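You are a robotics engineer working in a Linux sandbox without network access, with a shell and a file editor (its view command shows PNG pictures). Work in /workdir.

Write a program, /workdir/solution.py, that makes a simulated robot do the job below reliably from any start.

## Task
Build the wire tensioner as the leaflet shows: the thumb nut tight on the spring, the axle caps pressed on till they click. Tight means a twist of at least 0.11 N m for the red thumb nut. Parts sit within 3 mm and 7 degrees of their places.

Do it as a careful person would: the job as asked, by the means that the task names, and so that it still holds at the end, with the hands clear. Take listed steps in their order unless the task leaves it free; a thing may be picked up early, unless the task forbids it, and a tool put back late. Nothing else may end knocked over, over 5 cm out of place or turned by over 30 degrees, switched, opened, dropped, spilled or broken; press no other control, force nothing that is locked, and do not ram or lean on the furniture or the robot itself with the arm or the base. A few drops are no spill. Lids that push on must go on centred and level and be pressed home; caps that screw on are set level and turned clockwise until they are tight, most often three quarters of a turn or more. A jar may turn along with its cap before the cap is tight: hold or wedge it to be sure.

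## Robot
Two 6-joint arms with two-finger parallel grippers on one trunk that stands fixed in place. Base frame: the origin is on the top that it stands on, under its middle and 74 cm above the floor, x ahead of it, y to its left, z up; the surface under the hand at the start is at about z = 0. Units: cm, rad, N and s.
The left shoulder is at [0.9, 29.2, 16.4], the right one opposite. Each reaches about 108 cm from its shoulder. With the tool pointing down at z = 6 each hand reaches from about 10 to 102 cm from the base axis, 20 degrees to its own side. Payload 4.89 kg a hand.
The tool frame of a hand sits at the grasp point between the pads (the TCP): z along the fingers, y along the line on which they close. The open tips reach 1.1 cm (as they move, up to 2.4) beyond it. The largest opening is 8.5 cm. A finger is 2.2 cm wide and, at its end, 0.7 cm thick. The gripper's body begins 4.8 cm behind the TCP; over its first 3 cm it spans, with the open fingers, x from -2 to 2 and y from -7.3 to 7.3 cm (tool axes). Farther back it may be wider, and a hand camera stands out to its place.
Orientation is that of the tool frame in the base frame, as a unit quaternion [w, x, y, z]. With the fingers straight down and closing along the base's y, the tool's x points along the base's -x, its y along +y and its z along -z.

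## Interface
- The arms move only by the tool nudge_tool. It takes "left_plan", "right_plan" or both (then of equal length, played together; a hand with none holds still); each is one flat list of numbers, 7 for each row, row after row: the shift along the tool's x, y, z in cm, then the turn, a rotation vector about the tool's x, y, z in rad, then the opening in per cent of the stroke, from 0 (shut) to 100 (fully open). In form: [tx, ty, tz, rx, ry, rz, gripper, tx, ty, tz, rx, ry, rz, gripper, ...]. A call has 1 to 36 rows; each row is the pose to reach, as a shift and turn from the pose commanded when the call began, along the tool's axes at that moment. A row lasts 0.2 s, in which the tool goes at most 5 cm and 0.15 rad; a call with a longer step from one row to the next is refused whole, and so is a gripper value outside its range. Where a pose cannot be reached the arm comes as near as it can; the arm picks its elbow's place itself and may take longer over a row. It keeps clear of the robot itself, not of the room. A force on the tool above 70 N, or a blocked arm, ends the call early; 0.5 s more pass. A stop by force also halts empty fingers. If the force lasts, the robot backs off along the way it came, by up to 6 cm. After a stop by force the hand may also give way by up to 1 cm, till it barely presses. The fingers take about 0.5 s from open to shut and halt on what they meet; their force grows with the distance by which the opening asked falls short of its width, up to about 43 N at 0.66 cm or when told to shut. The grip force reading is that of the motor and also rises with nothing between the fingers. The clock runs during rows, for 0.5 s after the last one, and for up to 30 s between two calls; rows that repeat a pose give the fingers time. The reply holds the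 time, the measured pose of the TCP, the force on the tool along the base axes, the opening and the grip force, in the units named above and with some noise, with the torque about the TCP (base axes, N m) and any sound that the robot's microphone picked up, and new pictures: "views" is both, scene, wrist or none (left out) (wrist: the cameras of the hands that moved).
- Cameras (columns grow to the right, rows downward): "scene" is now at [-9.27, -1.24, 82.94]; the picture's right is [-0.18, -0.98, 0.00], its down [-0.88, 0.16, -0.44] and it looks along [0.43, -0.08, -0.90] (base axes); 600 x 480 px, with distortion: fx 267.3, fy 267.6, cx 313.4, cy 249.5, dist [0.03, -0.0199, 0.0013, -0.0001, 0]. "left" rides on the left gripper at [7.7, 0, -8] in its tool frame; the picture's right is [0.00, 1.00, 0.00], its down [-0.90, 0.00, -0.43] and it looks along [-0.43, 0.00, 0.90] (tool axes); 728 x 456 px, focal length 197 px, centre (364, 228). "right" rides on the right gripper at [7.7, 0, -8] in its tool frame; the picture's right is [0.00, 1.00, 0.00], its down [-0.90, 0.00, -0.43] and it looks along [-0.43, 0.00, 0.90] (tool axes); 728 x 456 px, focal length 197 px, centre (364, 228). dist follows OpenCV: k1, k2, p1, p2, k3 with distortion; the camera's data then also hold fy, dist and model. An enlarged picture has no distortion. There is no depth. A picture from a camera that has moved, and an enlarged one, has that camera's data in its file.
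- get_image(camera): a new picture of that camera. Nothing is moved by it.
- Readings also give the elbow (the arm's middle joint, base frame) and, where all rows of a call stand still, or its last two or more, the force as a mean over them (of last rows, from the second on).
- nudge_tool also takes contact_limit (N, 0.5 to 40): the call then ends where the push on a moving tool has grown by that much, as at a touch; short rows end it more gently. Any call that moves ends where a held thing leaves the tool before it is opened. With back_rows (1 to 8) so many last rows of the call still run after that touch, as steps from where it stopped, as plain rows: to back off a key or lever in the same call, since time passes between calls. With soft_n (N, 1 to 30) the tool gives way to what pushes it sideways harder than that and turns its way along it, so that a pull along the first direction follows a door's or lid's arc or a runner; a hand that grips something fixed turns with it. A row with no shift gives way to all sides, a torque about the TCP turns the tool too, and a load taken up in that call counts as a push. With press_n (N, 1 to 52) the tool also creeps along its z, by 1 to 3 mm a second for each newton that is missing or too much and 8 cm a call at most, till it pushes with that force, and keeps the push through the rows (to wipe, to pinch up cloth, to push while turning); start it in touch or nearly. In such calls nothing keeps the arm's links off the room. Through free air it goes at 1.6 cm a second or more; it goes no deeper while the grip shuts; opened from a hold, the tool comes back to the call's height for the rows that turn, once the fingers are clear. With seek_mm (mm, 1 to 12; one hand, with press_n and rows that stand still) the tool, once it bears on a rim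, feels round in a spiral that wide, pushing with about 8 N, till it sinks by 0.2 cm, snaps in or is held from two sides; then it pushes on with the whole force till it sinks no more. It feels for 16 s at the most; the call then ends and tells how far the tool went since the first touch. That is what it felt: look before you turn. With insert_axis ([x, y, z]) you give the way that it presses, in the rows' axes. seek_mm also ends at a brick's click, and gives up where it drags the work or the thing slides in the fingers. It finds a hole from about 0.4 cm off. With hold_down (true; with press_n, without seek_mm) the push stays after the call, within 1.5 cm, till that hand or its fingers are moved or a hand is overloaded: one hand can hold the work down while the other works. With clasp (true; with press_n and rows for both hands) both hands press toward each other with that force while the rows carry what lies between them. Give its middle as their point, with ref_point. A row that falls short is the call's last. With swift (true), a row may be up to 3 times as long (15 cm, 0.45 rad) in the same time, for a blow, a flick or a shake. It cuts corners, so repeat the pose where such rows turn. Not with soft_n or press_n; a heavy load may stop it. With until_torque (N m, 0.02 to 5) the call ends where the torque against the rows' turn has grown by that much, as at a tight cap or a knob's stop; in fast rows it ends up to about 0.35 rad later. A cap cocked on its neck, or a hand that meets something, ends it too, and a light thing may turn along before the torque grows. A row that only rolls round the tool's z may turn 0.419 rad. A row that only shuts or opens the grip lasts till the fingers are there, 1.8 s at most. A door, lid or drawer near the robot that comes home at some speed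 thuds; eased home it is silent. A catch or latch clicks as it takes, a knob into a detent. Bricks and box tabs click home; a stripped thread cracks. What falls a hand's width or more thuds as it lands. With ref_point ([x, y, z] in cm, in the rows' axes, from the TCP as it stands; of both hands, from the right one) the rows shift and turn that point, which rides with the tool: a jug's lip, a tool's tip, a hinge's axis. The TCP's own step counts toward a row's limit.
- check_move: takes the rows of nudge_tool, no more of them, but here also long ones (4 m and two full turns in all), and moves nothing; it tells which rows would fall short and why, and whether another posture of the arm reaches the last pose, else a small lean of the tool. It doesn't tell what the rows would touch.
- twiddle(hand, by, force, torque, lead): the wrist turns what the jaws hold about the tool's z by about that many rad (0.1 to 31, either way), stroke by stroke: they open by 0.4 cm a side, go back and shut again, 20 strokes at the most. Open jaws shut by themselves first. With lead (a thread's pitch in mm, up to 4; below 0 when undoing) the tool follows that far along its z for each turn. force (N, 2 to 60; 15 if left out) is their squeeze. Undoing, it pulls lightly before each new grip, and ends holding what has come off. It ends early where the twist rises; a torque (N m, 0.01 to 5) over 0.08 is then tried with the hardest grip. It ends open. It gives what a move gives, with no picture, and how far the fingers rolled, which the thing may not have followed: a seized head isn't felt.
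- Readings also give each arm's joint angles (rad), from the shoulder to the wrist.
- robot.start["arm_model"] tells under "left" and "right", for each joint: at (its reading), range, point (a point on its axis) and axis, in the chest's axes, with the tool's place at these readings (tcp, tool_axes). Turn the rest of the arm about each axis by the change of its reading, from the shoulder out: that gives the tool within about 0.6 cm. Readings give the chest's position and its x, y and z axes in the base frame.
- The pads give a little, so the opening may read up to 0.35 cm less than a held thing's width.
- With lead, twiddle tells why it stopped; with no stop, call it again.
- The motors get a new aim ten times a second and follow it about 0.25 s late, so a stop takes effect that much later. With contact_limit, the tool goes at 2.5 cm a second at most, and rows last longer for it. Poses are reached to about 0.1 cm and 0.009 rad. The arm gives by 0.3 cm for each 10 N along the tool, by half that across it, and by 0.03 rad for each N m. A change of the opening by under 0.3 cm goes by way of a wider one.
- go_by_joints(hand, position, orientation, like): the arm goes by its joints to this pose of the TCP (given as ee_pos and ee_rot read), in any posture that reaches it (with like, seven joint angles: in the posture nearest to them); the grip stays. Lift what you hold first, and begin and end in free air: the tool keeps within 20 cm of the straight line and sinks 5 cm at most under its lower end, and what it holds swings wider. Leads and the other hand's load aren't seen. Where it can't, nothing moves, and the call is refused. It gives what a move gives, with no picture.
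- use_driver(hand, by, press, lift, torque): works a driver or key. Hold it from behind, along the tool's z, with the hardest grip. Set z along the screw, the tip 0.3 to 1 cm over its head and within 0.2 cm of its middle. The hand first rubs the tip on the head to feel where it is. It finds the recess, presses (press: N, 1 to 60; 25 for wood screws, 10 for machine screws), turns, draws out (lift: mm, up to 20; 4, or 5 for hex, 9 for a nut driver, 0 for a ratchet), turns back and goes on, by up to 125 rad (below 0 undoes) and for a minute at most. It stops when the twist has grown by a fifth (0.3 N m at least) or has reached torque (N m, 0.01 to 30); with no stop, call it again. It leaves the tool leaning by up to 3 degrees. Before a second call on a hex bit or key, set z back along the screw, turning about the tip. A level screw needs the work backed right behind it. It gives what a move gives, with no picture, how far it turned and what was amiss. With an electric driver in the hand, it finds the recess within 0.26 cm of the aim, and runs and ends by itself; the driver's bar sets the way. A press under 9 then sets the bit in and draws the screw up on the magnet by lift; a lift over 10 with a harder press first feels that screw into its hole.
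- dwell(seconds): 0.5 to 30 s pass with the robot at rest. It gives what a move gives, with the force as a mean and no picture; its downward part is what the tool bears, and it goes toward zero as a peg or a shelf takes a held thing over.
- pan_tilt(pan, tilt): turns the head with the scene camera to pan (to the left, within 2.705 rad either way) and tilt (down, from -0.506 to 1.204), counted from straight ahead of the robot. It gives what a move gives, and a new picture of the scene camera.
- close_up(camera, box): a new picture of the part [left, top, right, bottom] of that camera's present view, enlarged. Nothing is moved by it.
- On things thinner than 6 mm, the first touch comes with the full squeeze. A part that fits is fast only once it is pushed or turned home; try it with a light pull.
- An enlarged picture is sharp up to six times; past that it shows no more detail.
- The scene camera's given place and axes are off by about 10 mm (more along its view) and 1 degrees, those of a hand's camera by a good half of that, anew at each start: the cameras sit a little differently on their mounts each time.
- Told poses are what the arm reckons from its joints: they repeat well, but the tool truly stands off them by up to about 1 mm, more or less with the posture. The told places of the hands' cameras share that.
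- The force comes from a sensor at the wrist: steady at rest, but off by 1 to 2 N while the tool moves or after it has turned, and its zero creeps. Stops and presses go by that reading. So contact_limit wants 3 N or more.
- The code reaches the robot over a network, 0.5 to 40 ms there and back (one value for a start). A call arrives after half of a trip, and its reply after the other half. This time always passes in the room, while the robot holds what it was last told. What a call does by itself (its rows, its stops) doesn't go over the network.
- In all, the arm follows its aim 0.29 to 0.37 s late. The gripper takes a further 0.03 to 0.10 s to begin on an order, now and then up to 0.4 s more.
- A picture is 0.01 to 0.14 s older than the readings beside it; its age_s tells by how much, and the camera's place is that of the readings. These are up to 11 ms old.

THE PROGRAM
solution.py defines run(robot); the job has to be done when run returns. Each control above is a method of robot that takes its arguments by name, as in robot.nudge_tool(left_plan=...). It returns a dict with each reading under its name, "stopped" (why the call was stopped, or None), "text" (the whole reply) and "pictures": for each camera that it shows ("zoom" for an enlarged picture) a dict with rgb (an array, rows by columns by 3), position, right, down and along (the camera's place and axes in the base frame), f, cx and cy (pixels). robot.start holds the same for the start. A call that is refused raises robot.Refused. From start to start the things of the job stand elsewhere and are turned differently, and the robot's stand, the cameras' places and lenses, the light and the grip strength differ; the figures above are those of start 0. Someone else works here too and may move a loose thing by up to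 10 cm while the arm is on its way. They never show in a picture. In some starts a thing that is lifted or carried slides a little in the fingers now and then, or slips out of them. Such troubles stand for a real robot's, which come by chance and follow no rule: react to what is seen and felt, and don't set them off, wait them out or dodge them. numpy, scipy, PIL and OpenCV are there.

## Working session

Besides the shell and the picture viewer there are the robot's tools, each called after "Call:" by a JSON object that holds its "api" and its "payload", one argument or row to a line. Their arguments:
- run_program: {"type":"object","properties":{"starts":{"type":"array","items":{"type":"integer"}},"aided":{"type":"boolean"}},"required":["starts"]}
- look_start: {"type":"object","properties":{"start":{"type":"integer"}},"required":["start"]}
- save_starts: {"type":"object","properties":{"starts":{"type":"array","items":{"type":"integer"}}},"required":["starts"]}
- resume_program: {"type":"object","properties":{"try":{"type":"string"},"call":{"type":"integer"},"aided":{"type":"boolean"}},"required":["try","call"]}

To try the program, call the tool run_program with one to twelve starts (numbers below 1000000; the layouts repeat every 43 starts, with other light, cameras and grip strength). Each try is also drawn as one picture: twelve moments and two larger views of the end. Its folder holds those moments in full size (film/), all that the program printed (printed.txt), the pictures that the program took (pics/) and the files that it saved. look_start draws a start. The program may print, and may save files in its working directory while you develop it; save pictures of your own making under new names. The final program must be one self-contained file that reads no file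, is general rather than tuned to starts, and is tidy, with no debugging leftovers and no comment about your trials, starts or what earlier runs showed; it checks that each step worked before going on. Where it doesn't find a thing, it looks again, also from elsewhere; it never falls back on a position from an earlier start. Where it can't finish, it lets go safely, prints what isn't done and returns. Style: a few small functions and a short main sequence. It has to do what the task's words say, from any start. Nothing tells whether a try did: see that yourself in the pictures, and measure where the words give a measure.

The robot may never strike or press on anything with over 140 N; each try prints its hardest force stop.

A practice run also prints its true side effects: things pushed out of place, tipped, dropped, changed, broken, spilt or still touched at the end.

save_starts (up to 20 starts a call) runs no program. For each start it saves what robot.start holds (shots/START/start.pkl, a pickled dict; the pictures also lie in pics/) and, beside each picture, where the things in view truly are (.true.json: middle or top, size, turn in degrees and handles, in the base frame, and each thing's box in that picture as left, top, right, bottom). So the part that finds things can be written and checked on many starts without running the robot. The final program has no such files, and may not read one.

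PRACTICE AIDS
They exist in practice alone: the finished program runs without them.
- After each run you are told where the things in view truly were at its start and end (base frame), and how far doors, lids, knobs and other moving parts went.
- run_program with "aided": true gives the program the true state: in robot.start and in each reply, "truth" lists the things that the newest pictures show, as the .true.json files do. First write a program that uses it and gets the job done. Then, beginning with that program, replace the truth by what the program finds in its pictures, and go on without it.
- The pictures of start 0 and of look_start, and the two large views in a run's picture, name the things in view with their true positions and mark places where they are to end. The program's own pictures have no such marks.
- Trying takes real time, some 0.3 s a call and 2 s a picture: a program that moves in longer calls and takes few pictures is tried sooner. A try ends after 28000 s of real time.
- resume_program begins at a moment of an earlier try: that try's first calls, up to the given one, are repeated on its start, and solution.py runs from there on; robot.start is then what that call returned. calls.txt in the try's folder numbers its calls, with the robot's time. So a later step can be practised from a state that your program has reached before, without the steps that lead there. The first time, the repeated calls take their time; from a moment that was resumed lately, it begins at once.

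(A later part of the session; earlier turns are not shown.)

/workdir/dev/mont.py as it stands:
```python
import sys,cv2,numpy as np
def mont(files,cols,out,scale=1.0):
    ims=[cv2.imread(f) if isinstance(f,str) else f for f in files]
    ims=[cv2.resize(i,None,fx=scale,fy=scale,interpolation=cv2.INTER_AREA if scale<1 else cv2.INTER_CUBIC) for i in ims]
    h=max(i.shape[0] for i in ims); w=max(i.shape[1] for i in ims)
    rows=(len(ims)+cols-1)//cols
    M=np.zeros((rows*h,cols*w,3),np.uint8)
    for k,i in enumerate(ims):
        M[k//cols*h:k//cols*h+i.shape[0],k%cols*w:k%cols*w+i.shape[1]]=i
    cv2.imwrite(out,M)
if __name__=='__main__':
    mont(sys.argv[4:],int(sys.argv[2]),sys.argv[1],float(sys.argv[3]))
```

```bash
cd /workdir && cat src/f_planning.py src/g_job.py dev/spy.py
```

```text
# ---------------------------------------------------------------- planning moves and grasps

TABLE = box(400, 400, -10, 0)
SPARE_GAP = 1.0
Plan = namedtuple("Plan", "cost hold width")


class Bench:
    """The two arms, and what is known of the things on the table."""

    def __init__(self, robot):
        self.arms = [Arm(robot, name) for name in SIDES]
        self.arm = None
        self.furniture, self.loose, self.done = [], [], []

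    @property
    def other_arm(self):
        return self.arms[self.arm is self.arms[0]]

    @property
    def fixtures(self):
        return ([] if self.arm.plate is None else [Thing(PLATE, self.arm.plate)]) + self.furniture

    @property
    def fitted(self):
        return [Thing(step.kind, step.pose(self.arm.plate, step.seat)) for step in self.done]

    def obstacles(self, but=None):
        things = [*self.fixtures, *self.fitted, *self.loose]
        return [TABLE, *MAST, *solids_of(thing for thing in things if thing is not but)]


def gap_to(solids, balls):
    """The least gap between each set of balls and the solids."""
    points = balls[..., :3].reshape(-1, 3)
    middle, reach = (points.max(0) + points.min(0)) / 2, norm(np.ptp(points, axis=0)) / 2 + balls[..., 3].max() + 2
    near = [solid for solid in solids if solid.distance(middle) < reach]
    return (distance(near, balls[..., :3]) - balls[..., 3]).min(-1)


def room(arm, T, gap, solids, held=None):
    """How much more room the arm has at each tool pose than it needs."""
    posture, parked = Posture(arm.side, T), Posture(-arm.side, polar_pose(-arm.side, *PARKED)[None])
    tips = finger_balls(gap)
    if held is not None:
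        tips = np.concatenate([tips, np.pad(apply(held.T, held.shape.corners[::2 if held.shape.is_round else 1]), ((0, 0), (0, 1)))])
    hand, upper = in_base(T, hand_balls(gap)), posture.upper_balls()
    moving = np.concatenate([hand, posture.lower_balls()], 1)
    gaps = [gap_to(solids + BASES, in_base(T, tips)) - 0.1, gap_to(solids, moving) - 0.3, gap_to(solids, upper) - 1,
            gap_to(BASES, moving) - 1, ball_gaps(hand, upper) - 1, 54 - (np.abs(hand[..., 1]) + hand[..., 3]).max(1),
            ball_gaps(moving, np.concatenate([parked.upper_balls(), parked.lower_balls()], 1)) - 1]
    return np.where(posture.possible, np.min(gaps, 0), -1)


def awkwardness(arm, T, spare):
    """A cost for tool poses that lean, have little room, or are far round from the present one."""
    roll = Posture(arm.side, T).roll
    swing = np.abs(roll - Posture(arm.side, arm.tool[None]).roll)
    return tilt_of(T @ DOWN) + 0.5 * np.maximum(1 - spare, 0) + 0.05 * swing + np.maximum(np.abs(roll) - 2.4, 0)


def routes(start, goal):
    """Lists of way points from start to goal, the shortest first."""
    options = [[goal]]
    for height in (0, 9, 13.5, 19, 27, 36):
        up, over = raised(start, height), raised(goal, height)
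        level = max(up[2, 3], over[2, 3])
        options += [[up, over, goal], [raised(up, level), raised(over, level), goal]]
        for x, y, like in itertools.product((17, 26, 35), np.linspace(start[1, 3], goal[1, 3], 3), (up, over)):
            options.append([up, pose([x, y, level] - place_of(like)) @ like, over, goal])
    return sorted(options, key=lambda way: norm(np.diff(place_of(np.array([start, *way])), axis=0), axis=1).sum())


def joined(side, start, way, step):
    ends = [start, *way]
    return np.concatenate([line(side, a, b, step) for a, b in zip(ends, way) if b is way[-1] or not np.allclose(a, b)])


def travel(bench, goal, then=()):
    """Takes the hand to the goal by a clear way, if there is one from which it can also reach the further poses."""
    arm, solids = bench.arm, bench.obstacles()
    gap = max(arm.opening, arm.read("finger_gap"))
    cramped = min(room(arm, arm.tool[None], gap, solids, arm.held)[0], 0)
    refusals = 0
    for margin, way in itertools.product((1.0, 0.0), routes(arm.tool, goal)):
        path = joined(arm.side, arm.tool, way, 1.5)
        from_start, to_goal = (norm(place_of(path - end), axis=1) for end in (arm.tool, goal))
        need = np.minimum(np.minimum(cramped + 0.15 * from_start, 0.15 * to_goal), margin) - 0.05
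        if (room(arm, path, gap, solids, arm.held) >= need).all():
            if arm.can_follow([*path, *then]):
                arm.follow(joined(arm.side, arm.tool, way, 2.5 if arm.held else 4.0))
                return True
            refusals += 1
            if refusals == 3:
                break
    return False


def go_to_one(bench, poses, costs):
    """Takes the hand to the cheapest of the poses that it can get to."""
    arm = bench.arm
    spare = room(arm, poses, arm.opening, bench.obstacles(), arm.held)
    costs = costs + awkwardness(arm, poses, spare)
    if not any(travel(bench, poses[n]) for n in [n for n in np.argsort(costs) if spare[n] > 0.3 and costs[n] < 50][:6]):
        raise Trouble(f"the {arm.name} arm finds no way")


def holds(kind):
    """For each width across which a part can be held: tool poses in the part's frame, and their costs."""
    across = 0.4 if kind is GUIDE else 0.8 * kind.radius
    ways = [(*kind.band, about(Z, circle(24 if kind.is_round else 2)), 0),
            (kind.height, -across, across, about(X, np.array([-1, 1]) * np.pi / 2), 3)]
    if kind is GUIDE:
        ways.append((1.1, 0.2, 1.3, about(Z, np.array([-1, 1]) * np.pi / 2), 1))
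    for width, low, high, frames, extra in ways:
        pitch, aside, depth = grid(circle(24), np.linspace(-1.05, 1.05, 7), np.arange(-0.6, 1.1, 0.1)).T
        along = np.linspace(low - high, high - low, 21) / 2
        inside = depth[:, None] + np.outer(np.cos(pitch), along)
        on_pad = (inside > 0.05) & (np.abs(aside[:, None] + np.outer(np.sin(pitch), along)) < FINGER_HALF_WIDTH - 0.1)
        contact = on_pad.mean(1) * (high - low)
        cost = extra + 3 * np.maximum(1 - contact / min(high - low, 1.3), 0) + np.abs(aside)
        good = (contact > 0.3) & ((inside.min(1) < 0.05) | (depth < 0.45))
        tools = DOWN @ about(Y, pitch) @ pose(np.outer(-aside, X) + np.outer(depth - tip_reach(width), Z))
        yield width, products(pose((low + high) / 2 * Z), frames, tools[good]), np.tile(cost[good], len(frames))


def placings(bench, arm, targets, hold, width, but=None):
    """Those poses for a held part at which the hand has room, with their costs, the best first."""
    targets = targets[tilt_of(targets @ hold @ DOWN) < 1.1]
    if not len(targets):
        return []
    tools, solids = targets @ hold, bench.obstacles(but)
    spare = np.min([room(arm, pose(up * Z) @ tools, gap, solids)
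                    for up, gap in ((0, width), (0, width + SPARE_GAP), (3, width + SPARE_GAP))], 0)
    wide = gap_to(solids, in_base(pose(0.3 * Z) @ tools, finger_balls(width + 2 * SPARE_GAP) * [1.5, 1, 1, 1]))
    blind = [hidden(place_of(tool @ CAMERA)[None], place_of(target), solids[1:])[0]
             for tool, target in zip(tools, pose(2.5 * Z + 0.6 * X) @ targets)]
    costs = awkwardness(arm, tools, np.minimum(wide, 1)) + tilt_of(tools @ DOWN) + 0.3 * np.array(blind)
    return [(costs[n], targets[n]) for n in np.argsort(costs) if spare[n] >= 0]


def plans(bench, arm, part, targets):
    """Grasps of the part from which the arm can take it to one of the targets, roughly the best first."""
    solids, options = bench.obstacles(part), []
    for width, poses, costs in holds(part.shape):
        tools = part.T @ poses
        upright = tilt_of(targets[:, None] @ poses[None, :] @ DOWN).min(0) if len(targets) < 50 else 0 * costs
        good = (tilt_of(tools @ DOWN) < 1.1) & (np.abs(tools[:, 2, 1]) < 0.55) & (upright < 1.1)
        if good.any():
            poses, tools, costs = poses[good], tools[good], (costs + 2 * upright)[good]
            clear = np.minimum(gap_to(solids, in_base(tools, finger_balls(width))),
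                               gap_to(solids + part.solids, in_base(tools, finger_balls(width + SPARE_GAP))))
            wide = gap_to(solids, in_base(tools, finger_balls(width + 2 * SPARE_GAP) * [1.3, 1, 1, 1]))
            costs = costs + tilt_of(tools @ DOWN) + 1.5 * (wide < 0.1) + 0.5 * (clear < 0.17)
            options += [Plan(costs[n], poses[n], width) for n in np.flatnonzero(clear > 0.11)]
    options.sort(key=lambda plan: plan.cost)
    for first in range(0, len(options), 200):
        batch = options[first:first + 200]
        tools, gap = part.T @ np.array([plan.hold for plan in batch]), max(plan.width for plan in batch) + SPARE_GAP
        spare = np.minimum(room(arm, pose(0.3 * Z) @ tools, gap, solids), room(arm, pose(4 * Z) @ tools, gap, solids))
        costs = [plan.cost for plan in batch] + awkwardness(arm, tools, room(arm, pose(2 * Z) @ tools, gap, solids))
        for n in np.argsort(costs):
            if spare[n] >= 0 and placings(bench, arm, targets, batch[n].hold, batch[n].width, part):
                yield batch[n]._replace(cost=costs[n])

# ---------------------------------------------------------------- looking round

def use(bench, arm):
    """Makes that arm the working one and parks the other."""
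    if bench.arm is not arm:
        if bench.arm:
            travel(bench, polar_pose(bench.arm.side, *READY))
            bench.arm.park()
        arm.unpark()
        bench.arm = arm


def find_plate(arm, place):
    """The plate's rough pose in a picture from high above a place."""
    arm.straight(pose(place) @ DOWN)
    arm.table = table_colour(arm.view())
    views = [arm.view([25, 0, 0], 24)]
    poses = search(PLATE, pose([24, 0, 0]), views, 17, circle(36), 0.35, keep=8)
    poses = [fit(PLATE, T, views, 0.6, (2, 2, 2, 0, 0, 0.2)) for T in poses]
    return max(poses, key=lambda T: match(PLATE, T, views, 0.08)[0])


def calibrate(bench, rough):
    """Finds the plate's pose and the camera's mount together, from six sides; tells whether they fit."""
    arm, middle, views = bench.arm, place_of(rough) * [1, 1, 0] + 1.5 * Z, []
    arm.plate = pose(middle * [1, 1, 0], yaw_of(rough) * Z)
    for yaw, pitch, back in ((1.5, 0, 2), (0, 0.45, -2), (0, 0, 2), (0, -0.3, 3), (-1.6, 0, 2), (-3, 0, 2)):
        if travel(bench, pose(middle, arm.side * yaw * Z) @ DOWN @ about(Y, pitch) @ pose([-back, 0, -12.5])):
            views.append(arm.view(middle, 8.5))

    def model(numbers):
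        return pose([*numbers[:2], 0]) @ arm.plate @ about(Z, numbers[2]), pose(numbers[3:6], numbers[6:])

    arm.plate, arm.mount = refine(PLATE, views, model, [1, 1, 0.1, 1, 1, 1, 0.02, 0.02, 0.02], np.geomspace(1.6, 0.05, 14))
    return len(views) > 3 and match(PLATE, arm.plate, views, 0.03)[0] > 0.38


def find_furniture(bench):
    """Finds the boards and the leaflet round the plate."""
    arm = bench.arm
    go_to_one(bench, products(pose(grid([27, 31], [-6, 0, 6], [32, 36])), DOWN), 0)
    views = [arm.view()]
    found = [find_fixture(shape, arm.plate @ pose(place), views, 12)
             for shape, place in ((BRAKE_BOARD, -21.5 * X), (PULLEY_BOARD, 21.5 * X), (LEAFLET, 25 * Y))]
    bench.furniture = [thing for thing in found if thing.score > 0.25 or thing.shape is LEAFLET]


def renew(bench, looks, half):
    """Renews what is known of the parts round places, from pairs of a place and a view of it."""
    views = [view for _, view in looks]
    bench.furniture = [thing if thing.shape is LEAFLET else
                       Thing(thing.shape, fit(thing.shape, thing.T, views, 0.3, (0.2, 0.2, 0, 0, 0, 0.02)))
                       for thing in bench.furniture]
    kinds = {step.kind for step in STEPS[len(bench.done):]}
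    charts = [Chart(view, place, half, bench.fixtures, bench.fitted) for place, view in looks]
    found = find_parts(charts, [kind for kind in KINDS if kind in kinds], bench.fixtures)
    bench.loose = found + [thing for thing in bench.loose if distance(solids_of(found), thing.place) > 0.5 and not any(
        (np.abs(thing.place - place)[:2] < np.subtract(half, 3)).all() for place, _ in looks)]


def survey(bench, side, shift=0.0):
    """Looks over the left or the right half of the table."""
    looks = []
    for x, station in ((44, 40), (23, 26), (2, 15)):
        offsets = grid([0, 5, 10], side * np.array([0, -7, -14, -21]), [0, 5])
        poses = pose(offsets + [station, side * (24 + shift), 30]) @ about(Z, shift / 20) @ DOWN
        go_to_one(bench, poses, norm(offsets, axis=1))
        looks += [(place, bench.arm.view(place, 13)) for place in grid([x], side * np.array([13.5, 40.5]), [0])]
    renew(bench, looks, (13, 17))


def look_at(bench, place, heights, radius, apart_from=()):
    """A view of a place from above, with the camera well away from where it was for the other views."""
    arm = bench.arm
    poses = products(pose(place), about(Z, circle(16)), DOWN, about(Y, np.array([0, 0.3, -0.3, 0.6])),
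                     pose(grid([-2], [0], np.negative(heights))))
    eyes = place_of(poses @ CAMERA)
    costs = 0.1 * norm(place_of(poses) - place, axis=1) + 5 * hidden(eyes, place + Z, solids_of(bench.fixtures) + MAST + BASES)
    for view in apart_from:
        costs += 0.5 * np.maximum(11 - norm((eyes - place_of(view.camera))[:, :2], axis=1), 0)
    arm.opening = FULL_GAP
    go_to_one(bench, poses, costs)
    return arm.view(place, radius)


def best_of(bench, kind):
    return max((thing for thing in bench.loose if thing.shape is kind), key=lambda thing: thing.score, default=None)


def seek_part(bench, kind, last_seen):
    """Looks for a part round where it last was, then over the whole table from ever new places."""
    if last_seen is not None:
        renew(bench, [(last_seen, look_at(bench, last_seen, [20, 25], 16))], (17, 17))
    for shift in (-6, 6, 0):
        for side in (-bench.arm.side, bench.arm.side):
            if best_of(bench, kind):
                return
            survey(bench, side, shift)
        if not best_of(bench, kind):
            use(bench, bench.other_arm)
            find_furniture(bench)
    raise Trouble(f"no {kind.name} is to be seen")


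def inspect(bench, kind):
    """A part of that kind as seen closely from two sides, and the views."""
    for _ in range(6):
        if not best_of(bench, kind):
            seek_part(bench, kind, bench.last_seen)
        guess = best_of(bench, kind)
        bench.last_seen = place = guess.place
        if not 25 < np.hypot(place[0] - BASE_X, place[1] - bench.arm.side * BASE_Y) < 85:
            use(bench, bench.arms[int(place[1] > 0)])
        views = [look_at(bench, place, [7, 10, 14], 7.5)]
        views.append(look_at(bench, place, [7, 10, 14], 7.5, views))
        renew(bench, [(place, view) for view in views], (8, 8))
        for part in bench.loose:
            if part.shape is kind and norm(part.place - place) < 4 and part.score > 0.22:
                return part, views
        bench.loose = [thing for thing in bench.loose if thing.shape is not kind or norm(thing.place - place) > 4]
    raise Trouble(f"no {kind.name} was where it seemed to be")


# ---------------------------------------------------------------- handling the parts

class Step(namedtuple("Step", "kind at mouth seat")):
    """A part, the post that it goes on, and the heights of its foot at the post's mouth and on its seat."""

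    def pose(self, plate, foot):
        return plate @ pose([*self.at, foot + self.kind.height / 2])

    def targets(self, plate):
        return self.pose(plate, max(self.seat + 0.4, self.mouth - 0.4 if self.kind is NUT else 0)) @ self.kind.symmetries


STEPS = [Step(GUIDE, SOCKET, SOCKET_TOP, PLATE_TOP),
         Step(FELT, STUD, STUD_TOP, SEAT_TOP), Step(FELT, STUD, STUD_TOP, SEAT_TOP + 0.9),
         Step(DISC, STUD, STUD_TOP, SEAT_TOP + 1.8), Step(SPRING, STUD, STUD_TOP, SEAT_TOP + 3.0),
         Step(NUT, STUD, STUD_TOP, SEAT_TOP + 4.8),
         Step(LARGE_PULLEY, MIDDLE_AXLE, AXLE_TOP, COLLAR_TOP), Step(SMALL_PULLEY, CORNER_AXLE, AXLE_TOP, COLLAR_TOP),
         Step(CAP, MIDDLE_AXLE, AXLE_TOP, COLLAR_TOP + 1.2), Step(CAP, CORNER_AXLE, AXLE_TOP, COLLAR_TOP + 1.2)]
NUT_TORQUE, NUT_LEAD = 0.2, 1.0


def check_held(arm, width):
    if abs(arm.read("finger_gap") - width) > 0.4:
        raise Trouble(f"the {arm.held.shape.name} is not held as it should be")


def pick_up(bench, part, views, targets):
    """Takes the part in a grasp that suits the targets; returns the grasp's width, or None if there is none."""
    arm, kind = bench.arm, part.shape
    for plan in itertools.islice(plans(bench, arm, part, targets), 8):
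        arm.opening = plan.width + SPARE_GAP
        if travel(bench, pose(4 * Z) @ part.T @ plan.hold, then=[part.T @ plan.hold]):
            break
    else:
        return None
    blocks, view = solids_of(bench.fixtures), arm.view(part.place, 3.2)
    T = fit(kind, part.T, [*views, view], 0.15, (0.1, 0.1, 0.02, 0.01, 0.01, 0.02), others=blocks)
    if match(kind, T, [view], 0.05, others=blocks)[0] < 0.5 * match(kind, T, views, 0.05, others=blocks)[0]:
        raise Trouble(f"the {kind.name} has been moved")
    arm.straight(pose(2.5 * Z) @ T @ plan.hold)
    short = arm.feel_to(T @ plan.hold)
    if short > 0.3:
        raise Trouble(f"the fingers met something beside the {kind.name}")
    if arm.reply["stopped"]:
        arm.straight(pose(0.15 * Z) @ arm.tool)
    arm.grip(0)
    bench.loose.remove(part)
    centred = inv(arm.tool) @ T
    arm.held = Thing(kind, pose(-centred[1, 3] * Y) @ centred)
    check_held(arm, plan.width)
    arm.straight(pose(4 * Z) @ arm.tool, 1.0)
    return plan.width


def measure_held(arm):
    """Finds anew how the part sits between the fingers."""
    kind = arm.held.shape
    view = arm.view(apply(arm.tool, arm.held.place), 3.2)
    T = fit(kind, view.tool @ arm.held.T, [view], 0.3, (0.3, 0.03, 0.1, 0, 0.05, 0), view.tool)
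    arm.held = Thing(kind, inv(view.tool) @ T, match(kind, T, [view], 0.04)[0])


def carry_over(bench, targets, width, above):
    """Carries the held part to so far above the best of the targets, and returns that target."""
    arm = bench.arm
    hold = inv(arm.held.T)
    for _, target in placings(bench, arm, targets, hold, width)[:6]:
        if travel(bench, pose(above * Z) @ target @ hold, then=[target @ hold]):
            check_held(arm, width)
            return target
    raise Trouble(f"there is no way to carry the {arm.held.shape.name}")


def let_go(arm, width, height):
    arm.grip(width + SPARE_GAP)
    arm.held = None
    arm.straight(raised(arm.tool, height), 1.5)


def put_on(bench, step, width):
    """Lowers the held part on to its post, feeling for the hole if it does not slide on at once."""
    arm, kind = bench.arm, step.kind
    targets = step.targets(arm.plate)
    target = carry_over(bench, targets, width, step.mouth + 0.8 + kind.height / 2 - targets[0, 2, 3])

    def tool_for(foot):
        return pose((foot + kind.height / 2 - target[2, 3]) * Z) @ target @ inv(arm.held.T)

    def foot():
        return apply(arm.tool, arm.held.place)[2] - kind.height / 2

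    for _ in range(3):
        measure_held(arm)
        arm.straight(tool_for(step.mouth + 0.4))
        arm.feel_to(tool_for(step.seat - 0.4))
        if foot() > step.mouth - 0.28:
            arm.press(8, seek_mm=5)
        check_held(arm, width)
        if foot() < step.mouth - 0.28:
            break
        arm.straight(pose(0.8 * Z) @ arm.tool)
    else:
        raise Trouble(f"the {kind.name} does not go on")
    if kind is not NUT and foot() > step.seat + 0.2 or kind is CAP and not arm.clicks:
        arm.press(14)
    let_go(arm, width, arm.tool[2, 3] + step.mouth + 3 - foot())


def foot_height(bench, step):
    """The height at which a view from where the hand is shows the step's part on its post, or None."""
    arm, kind = bench.arm, step.kind
    T, blocks = step.pose(arm.plate, step.seat), solids_of([*bench.fixtures, *bench.fitted])
    views = [arm.view(place_of(T) + Z, 4)]
    lifts = np.arange(-0.2, step.mouth - step.seat + 0.2, 0.05)
    scores = match(kind, T, views, 0.06, np.outer(lifts, Z), blocks)
    return step.seat + lifts[scores.argmax()] if scores.max() > 0.25 else None


def over_post(bench, step, gap, height):
    """Brings the upright hand over the step's post, its finger tips at that height."""
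    arm = bench.arm
    arm.opening = gap
    poses = products(arm.plate @ pose([*step.at, height + tip_reach(gap)]), about(Z, circle(16)), DOWN)
    go_to_one(bench, poses, 2.0 * (room(arm, pose(-2 * Z) @ poses, gap + 2, bench.obstacles()[:-1]) < 0))


def tighten(bench, step):
    """Turns the nut down the stud until it is tight on the spring."""
    arm = bench.arm
    over_post(bench, step, NUT.band[0] + SPARE_GAP, step.mouth + 2.5)
    for _ in range(8):
        foot = foot_height(bench, step)
        if foot is None:
            raise Trouble("the thumb nut is not on the stud")
        goal = arm.tool
        goal[:3, 3] = apply(arm.plate, [*step.at, foot + 0.25 + tip_reach(NUT.band[0])])
        arm.feel_to(pose(turn=np.cross(goal[:3, 2], -Z)) @ pose(-place_of(goal)) @ goal + pose(place_of(goal)) - np.eye(4))
        stopped = arm.call("twiddle", hand=arm.name, by=25, force=15, torque=NUT_TORQUE, lead=NUT_LEAD)
        if stopped and "torque" in stopped:
            arm.straight(pose(3 * Z) @ arm.tool)
            return
    raise Trouble("the thumb nut does not come tight")


def push_home(bench, step):
    """Presses on a cap with the shut finger tips."""
    arm = bench.arm
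    over_post(bench, step, 0, step.mouth + CAP.height + 1.5)
    arm.feel_to(pose(-3 * Z) @ arm.tool)
    arm.press(25)
    arm.straight(pose(3 * Z) @ arm.tool)
    arm.grip(3)


def fetch(bench, step):
    """Picks up the step's part in a grasp in which it can be put on; returns the grasp's width."""
    for _ in range(4):
        part, views = inspect(bench, step.kind)
        width = pick_up(bench, part, views, step.targets(bench.arm.plate))
        if width:
            return width
        if next(plans(bench, bench.other_arm, part, step.targets(bench.arm.plate)), None):
            use(bench, bench.other_arm)
    raise Trouble(f"there is no way to take the {step.kind.name}")


def build(bench, step):
    """Fetches the step's part, puts it on, makes it fast and checks that it sits."""
    width = fetch(bench, step)
    bench.arm.clicks, bench.last_seen = 0, apply(bench.arm.plate, [*step.at, 0])
    put_on(bench, step, width)
    if step.kind is NUT:
        tighten(bench, step)
    if step.kind is CAP and not bench.arm.clicks and foot_height(bench, step):
        push_home(bench, step)
    foot = foot_height(bench, step)
    if foot is None or foot > step.seat + 0.25:
        raise Trouble(f"the {step.kind.name} does not sit in its place")
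    bench.done.append(step)


def recover(bench):
    """Lets go of whatever is held and lifts the hand."""
    arm = bench.arm
    arm.grip(max(arm.read("finger_gap"), 1.5) + SPARE_GAP)
    arm.held = None
    arm.straight(raised(arm.tool, 13))


def get_ready(bench):
    """Parks both arms; each in turn then finds the plate, measures its camera and surveys half the table."""
    for arm in bench.arms:
        arm.park()
    for arm in bench.arms:
        use(bench, arm)
        if not any(calibrate(bench, find_plate(arm, place)) for place in ([27, 0, 32], [33, 8, 34], [22, -8, 34])):
            raise Trouble("the plate is not to be found")
        find_furniture(bench)
        survey(bench, -arm.side)


def run(robot):
    bench = Bench(robot)
    bench.last_seen = None
    get_ready(bench)
    for step in STEPS:
        for attempt in range(4):
            try:
                build(bench, step)
                break
            except Trouble as trouble:
                print(trouble)
                recover(bench)
        else:
            print("not done:", step.kind.name)
            return
    travel(bench, polar_pose(bench.arm.side, *READY))

import pickle,time,traceback,functools
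LOG=[]; EV=[]; TRUTH=[]; LOGF=open('log.txt','w'); ST=dict(n=0,t=0,stack=[],bench=None,t0=time.time())
np.set_printoptions(precision=2,suppress=True,linewidth=200)
KN={'felt pad':FELT,'brake spring':SPRING,'red thumb nut':NUT,'large wire pulley':LARGE_PULLEY,'small wire pulley':SMALL_PULLEY,'pressure disc':DISC,'axle cap':CAP,'wire guide':GUIDE}
def say(*a): print('%3d %4d'%(ST['n'],ST['t']),*a,file=LOGF,flush=True)
def fx(b): return dict(plate=b.arm.plate,furn=[([BRAKE_BOARD,PULLEY_BOARD,LEAFLET].index(t.shape),t.T) for t in b.furniture],done=len(b.done),loose=[(KINDS.index(t.shape),t.T,t.score) for t in b.loose])
_View=View
class View(_View):
    def __init__(s,pic,arm):
        _View.__init__(s,pic,arm); b=ST['bench']
        s.pic=dict(pic,rgb=cv2.imencode('.png',pic['rgb'],[cv2.IMWRITE_PNG_COMPRESSION,1])[1],hand=arm.name,gap=arm.read('finger_gap'),mount=arm.mount.copy(),table=arm.table,n=len(LOG),call=ST['n'],tag='/'.join(ST['stack']),truth=ST.get('truth'),
            held=arm.held and (KINDS.index(arm.held.shape),arm.held.T),bench=b and b.arm and fx(b)); LOG.append(s.pic)
class Spy:
    def __init__(s,robot): s.robot=robot
    def __getattr__(s,n):
        if n in('start','Refused'): return getattr(s.robot,n)
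        def f(**k):
            ST['n']+=1; r=getattr(s.robot,n)(**k); ST['t']=r.get('t',ST['t'])
            if r.get('truth') and r.get('pictures'): ST['truth']=r['truth']
            L=[l for l in r['text'].split('\n') if l.startswith('heard') or 'since the first' in l or (n=='twiddle' and 'rad' in l)]
            if n=='check_move' and 'every row' not in r['text']: say('   check:',r['text'][:230].replace('\n',' '))
            elif r.get('stopped') or L:
                m=(r.get('stopped') or '').split('; the commanded')[0].replace('the force on the tool changed by as much as was asked','touch').replace('stopped in ','')
                h=[x for x in SIDES if x+'_plan' in k or k.get('hand')==x]
                say('   ',n[:7],[x for x in k if not x.endswith('_plan') and x!='insert_axis'],m[:110],*L,r[h[0]+'_ee_pos'] if h else '')
            return r
        return f
def terr(f,truth):
    c=[t for t in truth or [] if KN.get(t['name']) is f.shape and norm(f.place-t['centre'])<2.5]
    if not truth: return ''
    if not c: return 'FALSE'
    t=min(c,key=lambda t:norm(f.place-t['centre'])); return 'err %s true tilt %d'%(f.place-t['centre'],t['tilt'])
def show(f,truth=None): return '%s %.2f %s tilt %d %s'%(f.shape.name,f.score,f.place.round(1),np.degrees(tilt_of(f.T)),terr(f,truth))
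def traced(name,after=None,before=None):
    g=globals()[name]
    @functools.wraps(g)
    def f(*a,**k):
        ST['stack'].append(name); x=before and before(*a,**k)
        try: r=g(*a,**k)
        except Trouble as e:
            if not hasattr(e,'told'): e.told=1; say('!! TROUBLE in','/'.join(ST['stack']),':',e)
            raise
        finally: ST['stack'].pop()
        if after: after(r,x,*a,**k)
        return r
    globals()[name]=f
def _renew(r,x,b,looks,half):
    truth=[t for _,v in looks for t in v.pic['truth'] or []]; EV.append(dict(views=[v.pic['n'] for _,v in looks],places=[p for p,_ in looks],half=half,bench=x[1],stack=list(ST['stack'])))
    say('  renew #%d'%(len(EV)-1),ST['stack'][-1],'%.1fs'%(time.time()-x[2]),' | '.join(show(f,truth) for f in b.loose if not any(f is o for o in x[0])))
traced('renew',_renew,lambda b,*a:(list(b.loose),fx(b),time.time()))
traced('calibrate',lambda r,x,b,rough:say('calibrate',b.arm.name,r,place_of(rough),place_of(b.arm.plate),'%.3f'%yaw_of(b.arm.plate),place_of(b.arm.mount)))
traced('find_furniture',lambda r,x,b:say('furniture',[(t.place[:2].round(1).tolist(),round(np.degrees(yaw_of(t.T))),round(float(t.score),2)) for t in b.furniture]))
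traced('use',lambda r,x,b,a:x is a or say('use',a.name),lambda b,a:b.arm)
traced('build',None,lambda b,s:say('=====',s.kind.name,'real %d'%(time.time()-ST['t0'])))
traced('travel',lambda r,x,b,goal,**k:r or say('   no route to',place_of(goal)))
def _pick(r,x,b,part,*a):
    h=b.arm.held; say('  pick',r,h and (h.place,'pitch %d'%np.degrees(tilt_of(h.T@DOWN)),'lean %d'%np.degrees(tilt_of(b.arm.tool@DOWN)),'gap',b.arm.read('finger_gap')))
traced('pick_up',_pick)
traced('measure_held',lambda r,x,a:say('  held',a.held.place-x.place,turn_of(a.held.T@inv(x.T)),'%.2f'%a.held.score,'pic',len(LOG)-1),lambda a:a.held)
traced('foot_height',lambda r,x,b,s:say('  foot',r and round(r-s.seat,2),'pic',len(LOG)-1))
for _n in "find_plate survey inspect seek_part put_on tighten push_home recover set_aside carry_over".split():
    if _n in globals(): traced(_n)
_Bench=Bench
class Bench(_Bench):
    def __init__(s,r): _Bench.__init__(s,r); ST['bench']=s
_run=globals().get('devrun',run)
def run(robot):
    try: _run(Spy(robot))
    except Exception: say(traceback.format_exc()); raise
    finally:
        b=ST['bench']; say('END done',b and len(b.done),'real %d'%(time.time()-ST['t0']),'pics',len(LOG)); pickle.dump((LOG,EV),open('log.pkl','wb'))
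```

```bash
cd /workdir && ls runs && cat runs/009_start3/log.txt | cut -c1-330
```

```text
001_start0
003_start0
004_start0
005_start4
006_start0
006_start11
006_start17
006_start7
007_start11
007_start7
008_start3
009_start3
009_start5
  8   25 use left
 29   56 calibrate left True [27.56 -1.15 -0.92] [27.   -0.98  0.  ] -1.572 [-0.13 -0.22 -1.2 ]
 33   63 furniture [([26.9, 20.5], -90, 0.57), ([27.4, -23.9], -91, 0.5), ([52.9, 0.5], -95, 0.72)]
 45   71   renew #0 survey 6.6s large pulley 0.61 [16.3  1.9  0.6] tilt 0 err [-0.02 -0.05  0.  ] true tilt 0 | axle cap 0.60 [37.3 -5.3  0.8] tilt 0 err [-0.    0.03  0.  ] true tilt 0 | small pulley 0.51 [ 35.3 -15.1   1.4] tilt 0 err [-0.1   0.02  0.  ] true tilt 0 | pressure disc 0.45 [18.1 -5.5  0.6] tilt 0 err [-0.03  0.03
 45   71    no route to [27.96  5.98 38.  ]
 50   94 use right
 71  123 calibrate right True [27.1  -0.99  0.24] [27.08 -1.03  0.  ] -1.572 [ 0.1  -0.5  -0.01]
 75  130 furniture [([27.0, 20.4], -90, 0.52), ([27.5, -24.0], -91, 0.53), ([53.0, 0.3], -95, 0.7)]
 87  139   renew #1 survey 6.2s felt pad 0.69 [12.9 30.7  0.4] tilt 0 err [ 0.07  0.01 -0.06] true tilt 0 | thumb nut 0.63 [36.3 18.7  1. ] tilt 31 err [ 0.06 -0.   -0.16] true tilt 30 | felt pad 0.61 [24.  12.2  1.2] tilt 0 err [ 0.01 -0.03 -0.06] true tilt 0 | large pulley 0.58 [16.4  1.8  0.6] tilt 0 err [ 0.06 -0.06  0.  ] t
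 87  139 ===== wire guide real 186
 93  154   renew #2 inspect 0.8s wire guide 0.35 [ 40.3 -31.6   1.8] tilt 0 err [0.08 0.02 0.  ] true tilt 0
100  165   pick 2.0 (array([0.06, 0.  , 2.08]), 'pitch 0', 'lean 0', 'gap', 1.98)
104  172   held [ 0.09 -0.02  0.01] [-0.   -0.01  0.  ] 0.48 pic 33
106  176     nudge_t ['contact_limit'] row 10 (right hand): touch [24.59, 5.77, 5.49]
109  179   foot 0.0 pic 34
109  179 ===== felt pad real 230
116  188   renew #3 inspect 0.3s felt pad 0.66 [12.9 30.7  0.4] tilt 0 err [ 0.14  0.01 -0.06] true tilt 0
117  188    check: right hand would fall short: row 17, 18, 19, 20, 21, 22 (row 17: the arm would meet the robot's body; short by 1.2 cm and 0.14 rad; another posture of the arm reaches the last pose)
124  200   pick 3.4 (array([0.05, 0.  , 2.13]), 'pitch 0', 'lean 0', 'gap', 3.39)
127  204   held [-0.09  0.01 -0.02] [-0.    0.03 -0.  ] 0.43 pic 38
129  207     nudge_t ['contact_limit'] row 5 (right hand): touch [28.53, 1.92, 10.6]
130  214     nudge_t ['press_n', 'seek_mm'] row 6 (right hand): it sank and bears again, or is held from two sides the right tool went since the first touch: [-0.11, 0.05, -5.89] [28.41, 1.96, 4.72]
133  218   foot 0.0 pic 39
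133  218 ===== felt pad real 282
140  226   renew #4 inspect 0.8s felt pad 0.62 [24.1 12.2  1.2] tilt 0 err [ 0.09 -0.03 -0.06] true tilt 0
147  235   pick 3.4 (array([-0.07,  0.  ,  2.13]), 'pitch 0', 'lean 0', 'gap', 3.39)
150  237   held [-0.02 -0.    0.  ] [-0.    0.02  0.  ] 0.41 pic 43
152  240     nudge_t ['contact_limit'] row 4 (right hand): touch [28.42, 2.11, 10.59]
153  246     nudge_t ['press_n', 'seek_mm'] row 6 (right hand): it sank and bears again, or is held from two sides the right tool went since the first touch: [-0.04, -0.1, -4.95] [28.38, 2.01, 5.64]
156  250   foot -0.1 pic 44
156  250 ===== pressure disc real 322
163  258   renew #5 inspect 1.3s large pulley 0.63 [16.4  1.8  0.6] tilt 0 err [ 0.12 -0.06  0.  ] true tilt 0 | pressure disc 0.49 [18.2 -5.5  0.6] tilt 0 err [ 0.1  -0.03  0.  ] true tilt 0
170  269   pick 2.0 (array([-0.02,  0.  ,  2.16]), 'pitch 0', 'lean 0', 'gap', 1.95)
173  271   held [-0.06  0.01  0.03] [-0.    0.04  0.  ] 0.60 pic 48
175  273     nudge_t ['contact_limit'] row 4 (right hand): touch [28.59, 1.81, 10.92]
176  278     nudge_t ['press_n', 'seek_mm'] row 6 (right hand): it sank and bears again, or is held from two sides the right tool went since the first touch: [-0.07, 0.01, -4.07] [28.48, 1.85, 6.75]
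179  282   foot 0.0 pic 49
179  282 ===== spring real 368
185  289   renew #6 inspect 0.6s spring 0.42 [31.7 35.3  0.9] tilt 0 err [ 0.01 -0.02 -0.02] true tilt 0
192  299   pick 1.35 (array([0.05, 0.  , 1.68]), 'pitch 0', 'lean 0', 'gap', 1.31)
195  303   held [-0.15  0.01 -0.  ] [ 0.   -0.01 -0.  ] 0.42 pic 53
197  308     nudge_t ['contact_limit'] row 17 (right hand): touch [28.46, 2.02, 7.69]
200  312   foot -0.2 pic 54
200  312 ===== thumb nut real 409
207  320   renew #7 inspect 0.2s thumb nut 0.68 [36.3 18.7  1.2] tilt 31 err [ 0.07 -0.05 -0.01] true tilt 30
215  334   pick 2.35 (array([0.01, 0.  , 2.1 ]), 'pitch 15', 'lean 15', 'gap', 2.4)
218  337   held [0.11 0.   0.03] [0.   0.01 0.  ] 0.65 pic 58
220  339     nudge_t ['contact_limit'] row 4 (right hand): touch [27.98, 2.02, 10.87]
221  345     nudge_t ['press_n', 'seek_mm'] row 6 (right hand): it sank and bears again, or is held from two sides the right tool went since the first touch: [0.0, 0.01, -0.06] [27.94, 1.97, 10.32]
226  350   foot 0.55 pic 59
229  413   foot 0.4 pic 60
232  484   foot 0.05 pic 61
234  508     twiddle ['hand', 'by', 'force', 'torque', 'lead'] the twist at the wrist rose to the torque asked for [28.37, 1.98, 9.61]
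236  509   foot 0.05 pic 62
236  509 ===== large pulley real 748
243  518   renew #8 inspect 0.5s large pulley 0.57 [16.4  1.8  0.6] tilt 0 err [ 0.12 -0.08  0.  ] true tilt 0
250  528   pick 4.4 (array([-0.01,  0.  ,  1.77]), 'pitch 0', 'lean 0', 'gap', 4.42)
253  531   held [-0.11  0.01  0.03] [ 0.  0. -0.] 0.59 pic 66
255  534     nudge_t ['contact_limit'] row 7 (right hand): touch [25.18, -3.31, 6.51]
259  539   foot 0.0 pic 67
259  539 ===== small pulley real 783
266  547   renew #9 inspect 0.5s small pulley 0.56 [ 35.4 -15.1   1.4] tilt 0 err [0.04 0.03 0.  ] true tilt 0 | axle cap 0.56 [ 36.1 -19.    1.6] tilt 0 err [0.09 0.02 0.  ] true tilt 0
273  557   pick 3.0 (array([-0.05,  0.  ,  1.88]), 'pitch 0', 'lean 0', 'gap', 2.94)
276  559   held [-0.02  0.01  0.02] [ 0.  0. -0.] 0.60 pic 71
278  562     nudge_t ['contact_limit'] row 5 (right hand): touch [29.18, -6.59, 7.08]
279  571     nudge_t ['press_n', 'seek_mm'] row 6 (right hand): it sank and bears again, or is held from two sides the right tool went since the first touch: [-0.06, -0.08, 0.0] [29.14, -6.68, 4.9]
282  574   foot -0.05 pic 72
282  574 ===== axle cap real 841
289  582   renew #10 inspect 0.3s axle cap 0.59 [37.4 -5.3  0.8] tilt 0 err [0.11 0.04 0.  ] true tilt 0
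296  592   pick 1.4 (array([0.05, 0.  , 1.86]), 'pitch 0', 'lean 0', 'gap', 1.41)
299  594   held [-0.08  0.02 -0.  ] [-0. -0.  0.] 0.55 pic 76
301  596     nudge_t ['contact_limit'] row 5 (right hand): touch [25.24, -3.15, 7.18]
302  602     nudge_t ['press_n', 'seek_mm'] row 6 (right hand): it sank and bears again, or is held from two sides the right tool went since the first touch: [-0.04, 0.06, -0.1] heard: snap [25.2, -3.08, 6.2]
305  605   foot 0.2 pic 77
305  605 ===== axle cap real 887
312  613   renew #11 inspect 0.4s axle cap 0.60 [ 36.1 -19.    1.6] tilt 0 err [0.08 0.02 0.  ] true tilt 0
319  622   pick 1.4 (array([0.02, 0.  , 1.82]), 'pitch 0', 'lean 0', 'gap', 1.41)
322  625   held [-0.07  0.01  0.01] [ 0.   -0.01  0.  ] 0.55 pic 81
324  628     nudge_t ['contact_limit'] row 9 (right hand): touch [29.2, -6.66, 6.38]
325  630     nudge_t ['press_n']  heard: snap [29.18, -6.66, 6.24]
328  633   foot 0.15 pic 82
328  633    no route to [27.96 -5.98 38.  ]
328  633 END done 10 real 930 pics 83
```

```bash
cd /workdir && cat runs/009_start5/log.txt | cut -c1-300 | tail -n 75; cat dev/off.py
```

```text
152  216    no route to [10.15  1.21  7.44]
153  216    check: right hand would fall short: row 18, 19, 20, 21, 22, 23 (row 18: joint 6 at its end (1 is at the shoulder); short by 0.2 cm and 1.414 rad; another posture of the arm reaches the last pose)
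154  216    check: right hand would fall short: row 16, 17, 18, 19, 20, 21, 22, 23 (row 16: joint 6 at its end (1 is at the shoulder); short by 0.1 cm and 1.361 rad; another posture of the arm reaches the last pose)
155  216    check: right hand would fall short: row 18, 19, 20, 21, 22, 23 (row 18: joint 6 at its end (1 is at the shoulder); short by 0.2 cm and 1.414 rad; another posture of the arm reaches the last pose)
155  216    no route to [12.15  2.03  7.72]
155  216 !! TROUBLE in build/inspect : the right arm finds no way
157  220 ===== felt pad real 290
164  230   renew #4 inspect 0.3s felt pad 0.67 [12.1  1.9  0.4] tilt 0 err [-0.04 -0.09 -0.06] true tilt 0
171  240   pick 3.4 (array([-0.31,  0.  ,  2.15]), 'pitch 0', 'lean 0', 'gap', 3.4)
174  242   held [-0.15 -0.02  0.01] [-0.    0.01  0.  ] 0.51 pic 44
176  245     nudge_t ['contact_limit'] row 6 (right hand): touch [28.81, 1.76, 10.56]
177  251     nudge_t ['press_n', 'seek_mm'] row 6 (right hand): it sank and bears again, or is held from two sides the right tool went since the first touch: [-0.11, 0.1, -4.94] [28.68, 1.81, 5.62]
180  255   foot 0.05 pic 45
180  255 ===== pressure disc real 332
187  263   renew #5 inspect 0.8s pressure disc 0.54 [34.3 10.9  1.4] tilt 0 err [ 0.01 -0.09  0.  ] true tilt 0
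194  272   pick 2.0 (array([-0.  ,  0.  ,  2.22]), 'pitch 0', 'lean 0', 'gap', 1.96)
197  274   held [-0.05 -0.02 -0.  ] [-0.   -0.01  0.  ] 0.53 pic 49
199  280     nudge_t ['contact_limit'] row 21 (right hand): touch [28.45, 1.97, 6.83]
202  283   foot 0.05 pic 50
202  283 ===== spring real 369
209  293   renew #6 inspect 0.6s spring 0.52 [27.9 38.7  0.9] tilt 0 err [-0.01 -0.13 -0.02] true tilt 0
216  302   pick 1.35 (array([0.01, 0.  , 1.95]), 'pitch 0', 'lean 0', 'gap', 1.31)
219  306   held [-0.08  0.01 -0.01] [-0. -0.  0.] 0.37 pic 54
221  311     nudge_t ['contact_limit'] row 16 (right hand): touch [28.43, 1.83, 8.01]
224  315   foot -0.2 pic 55
224  315 ===== thumb nut real 411
231  324   renew #7 inspect 0.3s thumb nut 0.71 [40.4 37.2  0.6] tilt 0 err [ 0.02 -0.1  -0.07] true tilt 0
238  334   pick 2.35 (array([-0.01,  0.  ,  1.92]), 'pitch 0', 'lean 0', 'gap', 2.39)
241  338   held [-0.03 -0.01  0.02] [ 0.    0.03 -0.  ] 0.65 pic 59
243  341     nudge_t ['contact_limit'] row 7 (right hand): touch [28.39, 2.0, 10.15]
248  345   foot 0.6 pic 60
251  409   foot 0.5 pic 61
254  469   foot 0.3 pic 62
256  504     twiddle ['hand', 'by', 'force', 'torque', 'lead'] the twist at the wrist rose to the torque asked for [28.36, 1.91, 9.81]
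258  506   foot -0.1 pic 63
258  506 ===== large pulley real 730
265  516   renew #8 inspect 0.5s large pulley 0.63 [ 21.3 -18.8   1.4] tilt 0 err [-0.02 -0.09  0.  ] true tilt 0
272  526   pick 4.4 (array([0.05, 0.  , 2.07]), 'pitch 15', 'lean 15', 'gap', 4.36)
275  528   held [-0.08 -0.02  0.02] [-0.  0. -0.] 0.67 pic 67
277  533     nudge_t ['contact_limit'] row 14 (right hand): touch [25.18, -3.83, 5.06]
280  536   foot -0.1 pic 68
280  536 ===== small pulley real 764
280  536    no route to [27.96 -5.98 38.  ]
285  553 use left
291  561   renew #9 inspect 0.3s small pulley 0.65 [ 10.3 -23.    0.6] tilt 0 err [-0.02 -0.05  0.  ] true tilt 0
298  571   pick 3.0 (array([-0.01,  0.  ,  1.99]), 'pitch 0', 'lean 0', 'gap', 2.95)
301  575   held [-0.04  0.   -0.  ] [ 0.  0. -0.] 0.62 pic 72
303  579     nudge_t ['contact_limit'] row 14 (left hand): touch [29.16, -6.62, 4.96]
306  582   foot 0.05 pic 73
306  582 ===== axle cap real 817
312  588   renew #10 inspect 0.4s axle cap 0.61 [34.9 -6.   0.8] tilt 0 err [-0.03 -0.06  0.  ] true tilt 0
319  599   pick 1.4 (array([-0.02,  0.  ,  1.9 ]), 'pitch 0', 'lean 0', 'gap', 1.37)
322  601   held [-0.06  0.01  0.  ] [ 0.  0. -0.] 0.55 pic 77
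324  604     nudge_t ['contact_limit'] row 8 (left hand): touch [25.16, -3.3, 6.43]
325  606     nudge_t ['press_n']  heard: snap [25.15, -3.29, 6.32]
328  609   foot 0.05 pic 78
328  609 ===== axle cap real 857
335  619   renew #11 inspect 0.5s axle cap 0.60 [ 32.6 -30.6   1.6] tilt 0 err [ 0.02 -0.02  0.  ] true tilt 0
342  628   pick 1.4 (array([-0.06,  0.  ,  1.83]), 'pitch 0', 'lean 0', 'gap', 1.37)
345  631   held [-0.04  0.01  0.01] [-0.   -0.01 -0.  ] 0.51 pic 82
347  634     nudge_t ['contact_limit'] row 6 (left hand): touch [29.18, -6.67, 7.2]
348  640     nudge_t ['press_n', 'seek_mm'] row 6 (left hand): it sank and bears again, or is held from two sides the left tool went since the first touch: [-0.13, -0.04, 0.01] [29.07, -6.7, 6.36]
349  642     nudge_t ['press_n']  heard: snap [29.1, -6.71, 6.24]
352  645   foot 0.4 pic 83
352  645 !! TROUBLE in build : the axle cap does not sit in its place
354  648 ===== axle cap real 913
357  650   renew #12 seek_part 0.0s 
369  658   renew #13 survey 1.3s axle cap 0.49 [-10.3 -22.9   0.7] tilt 82 FALSE | axle cap 0.23 [-10.4 -50.7   0.7] tilt 90 FALSE | axle cap 0.18 [-10.2 -38.2   0.9] tilt 150 FALSE
375  666   renew #14 inspect 2.4s axle cap 0.20 [-11.8 -22.6   0.7] tilt 82 FALSE | axle cap 0.18 [-10.  -27.7   1.4] tilt 77 FALSE
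375  666 !! TROUBLE in build/inspect : the left arm finds no way
377  671 ===== axle cap real 945
377  671 !! TROUBLE in build/inspect : the left arm finds no way
379  674 ===== axle cap real 947
379  674 !! TROUBLE in build/inspect : the left arm finds no way
381  676 END done 9 real 949 pics 93
import os
os.environ['OMP_NUM_THREADS']=os.environ['OPENBLAS_NUM_THREADS']='1'
import pickle,sys,glob,time
sys.path.insert(0,'/workdir/dev')
for f in sorted(glob.glob('/workdir/src/*.py')): exec(compile(open(f).read(),f,'exec'))
from mont import mont
cv2.setNumThreads(1)
np.set_printoptions(precision=3,suppress=True,linewidth=170)
class FakeArm:
    def __init__(s,name): s.name=name; s.mount=np.eye(4); s.gap=8.5; s.side=SIDES[name]
    def read(s,w): return s.gap
def load(path):
    L,T=pickle.load(open(path,'rb')); arms={n:FakeArm(n) for n in SIDES}; V=[]
    for p in L:
        a=arms[p['hand']]; a.gap=p['gap']; v=View(p,a); v.tag=p.get('tag'); v.truth=p.get('truth'); v.pic=p; V.append(v)
    return V,T,arms
def overlay(v,items,crop=None,size=300,up=1):
    im=cv2.cvtColor(v.rgb.astype(np.uint8),cv2.COLOR_RGB2BGR)
    if crop is not None:
        c=v.project(np.array(crop[0],float)); r=crop[1]*v.scale(np.array(crop[0],float)); up=size/(2*r); o=c-r
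        im=cv2.warpAffine(im,np.array([[up,0,-o[0]*up],[0,up,-o[1]*up]]),(size,size),flags=cv2.INTER_CUBIC)
    else:
        o=np.zeros(2); im=cv2.warpAffine(im,np.array([[up,0,0],[0,up,0]],float),(int(728*up),int(456*up)),flags=cv2.INTER_CUBIC)
    for sh,T in items:
        for q in (drawn(sh,T,v,())[1]-o)*up: cv2.circle(im,(int(q[0]*16),int(q[1]*16)),12,(255,0,255),-1,cv2.LINE_AA,4)
    return im
def ray(v,u,w): return v.camera[:3,:3]@np.array([*(np.array([u,w])-v.centre)/v.f,1])
def tri(obs):
    M=np.zeros((3,3));b=np.zeros(3)
    for v,u,w in obs:
        d=unit(ray(v,u,w)); P=np.eye(3)-np.outer(d,d); M+=P;b+=P@place_of(v.camera)
    return np.linalg.solve(M,b)
KN={'felt pad':FELT,'brake spring':SPRING,'red thumb nut':NUT,'large wire pulley':LARGE_PULLEY,'small wire pulley':SMALL_PULLEY,'pressure disc':DISC,'axle cap':CAP,'wire guide':GUIDE}
def judge(found,T,quiet=False):
    out=[]
    for f in found:
        c=[t for t in T if KN.get(t['name']) is f.shape and norm(f.place-t['centre'])<2]
        if c: t=c[0]; out.append('  ok  %-14s %.2f err %s tilt %d/%d %s'%(f.shape.name,f.score,(f.place-t['centre']).round(2),np.degrees(tilt_of(f.T)),t['tilt'],'' if f.shape.is_round else 'yaw %d/%d'%(np.degrees(yaw_of(f.T)),t['yaw'])))
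        else: out.append('  FALSE %-12s %.2f at %s tilt %d'%(f.shape.name,f.score,f.place.round(1),np.degrees(tilt_of(f.T))))
    return out
```

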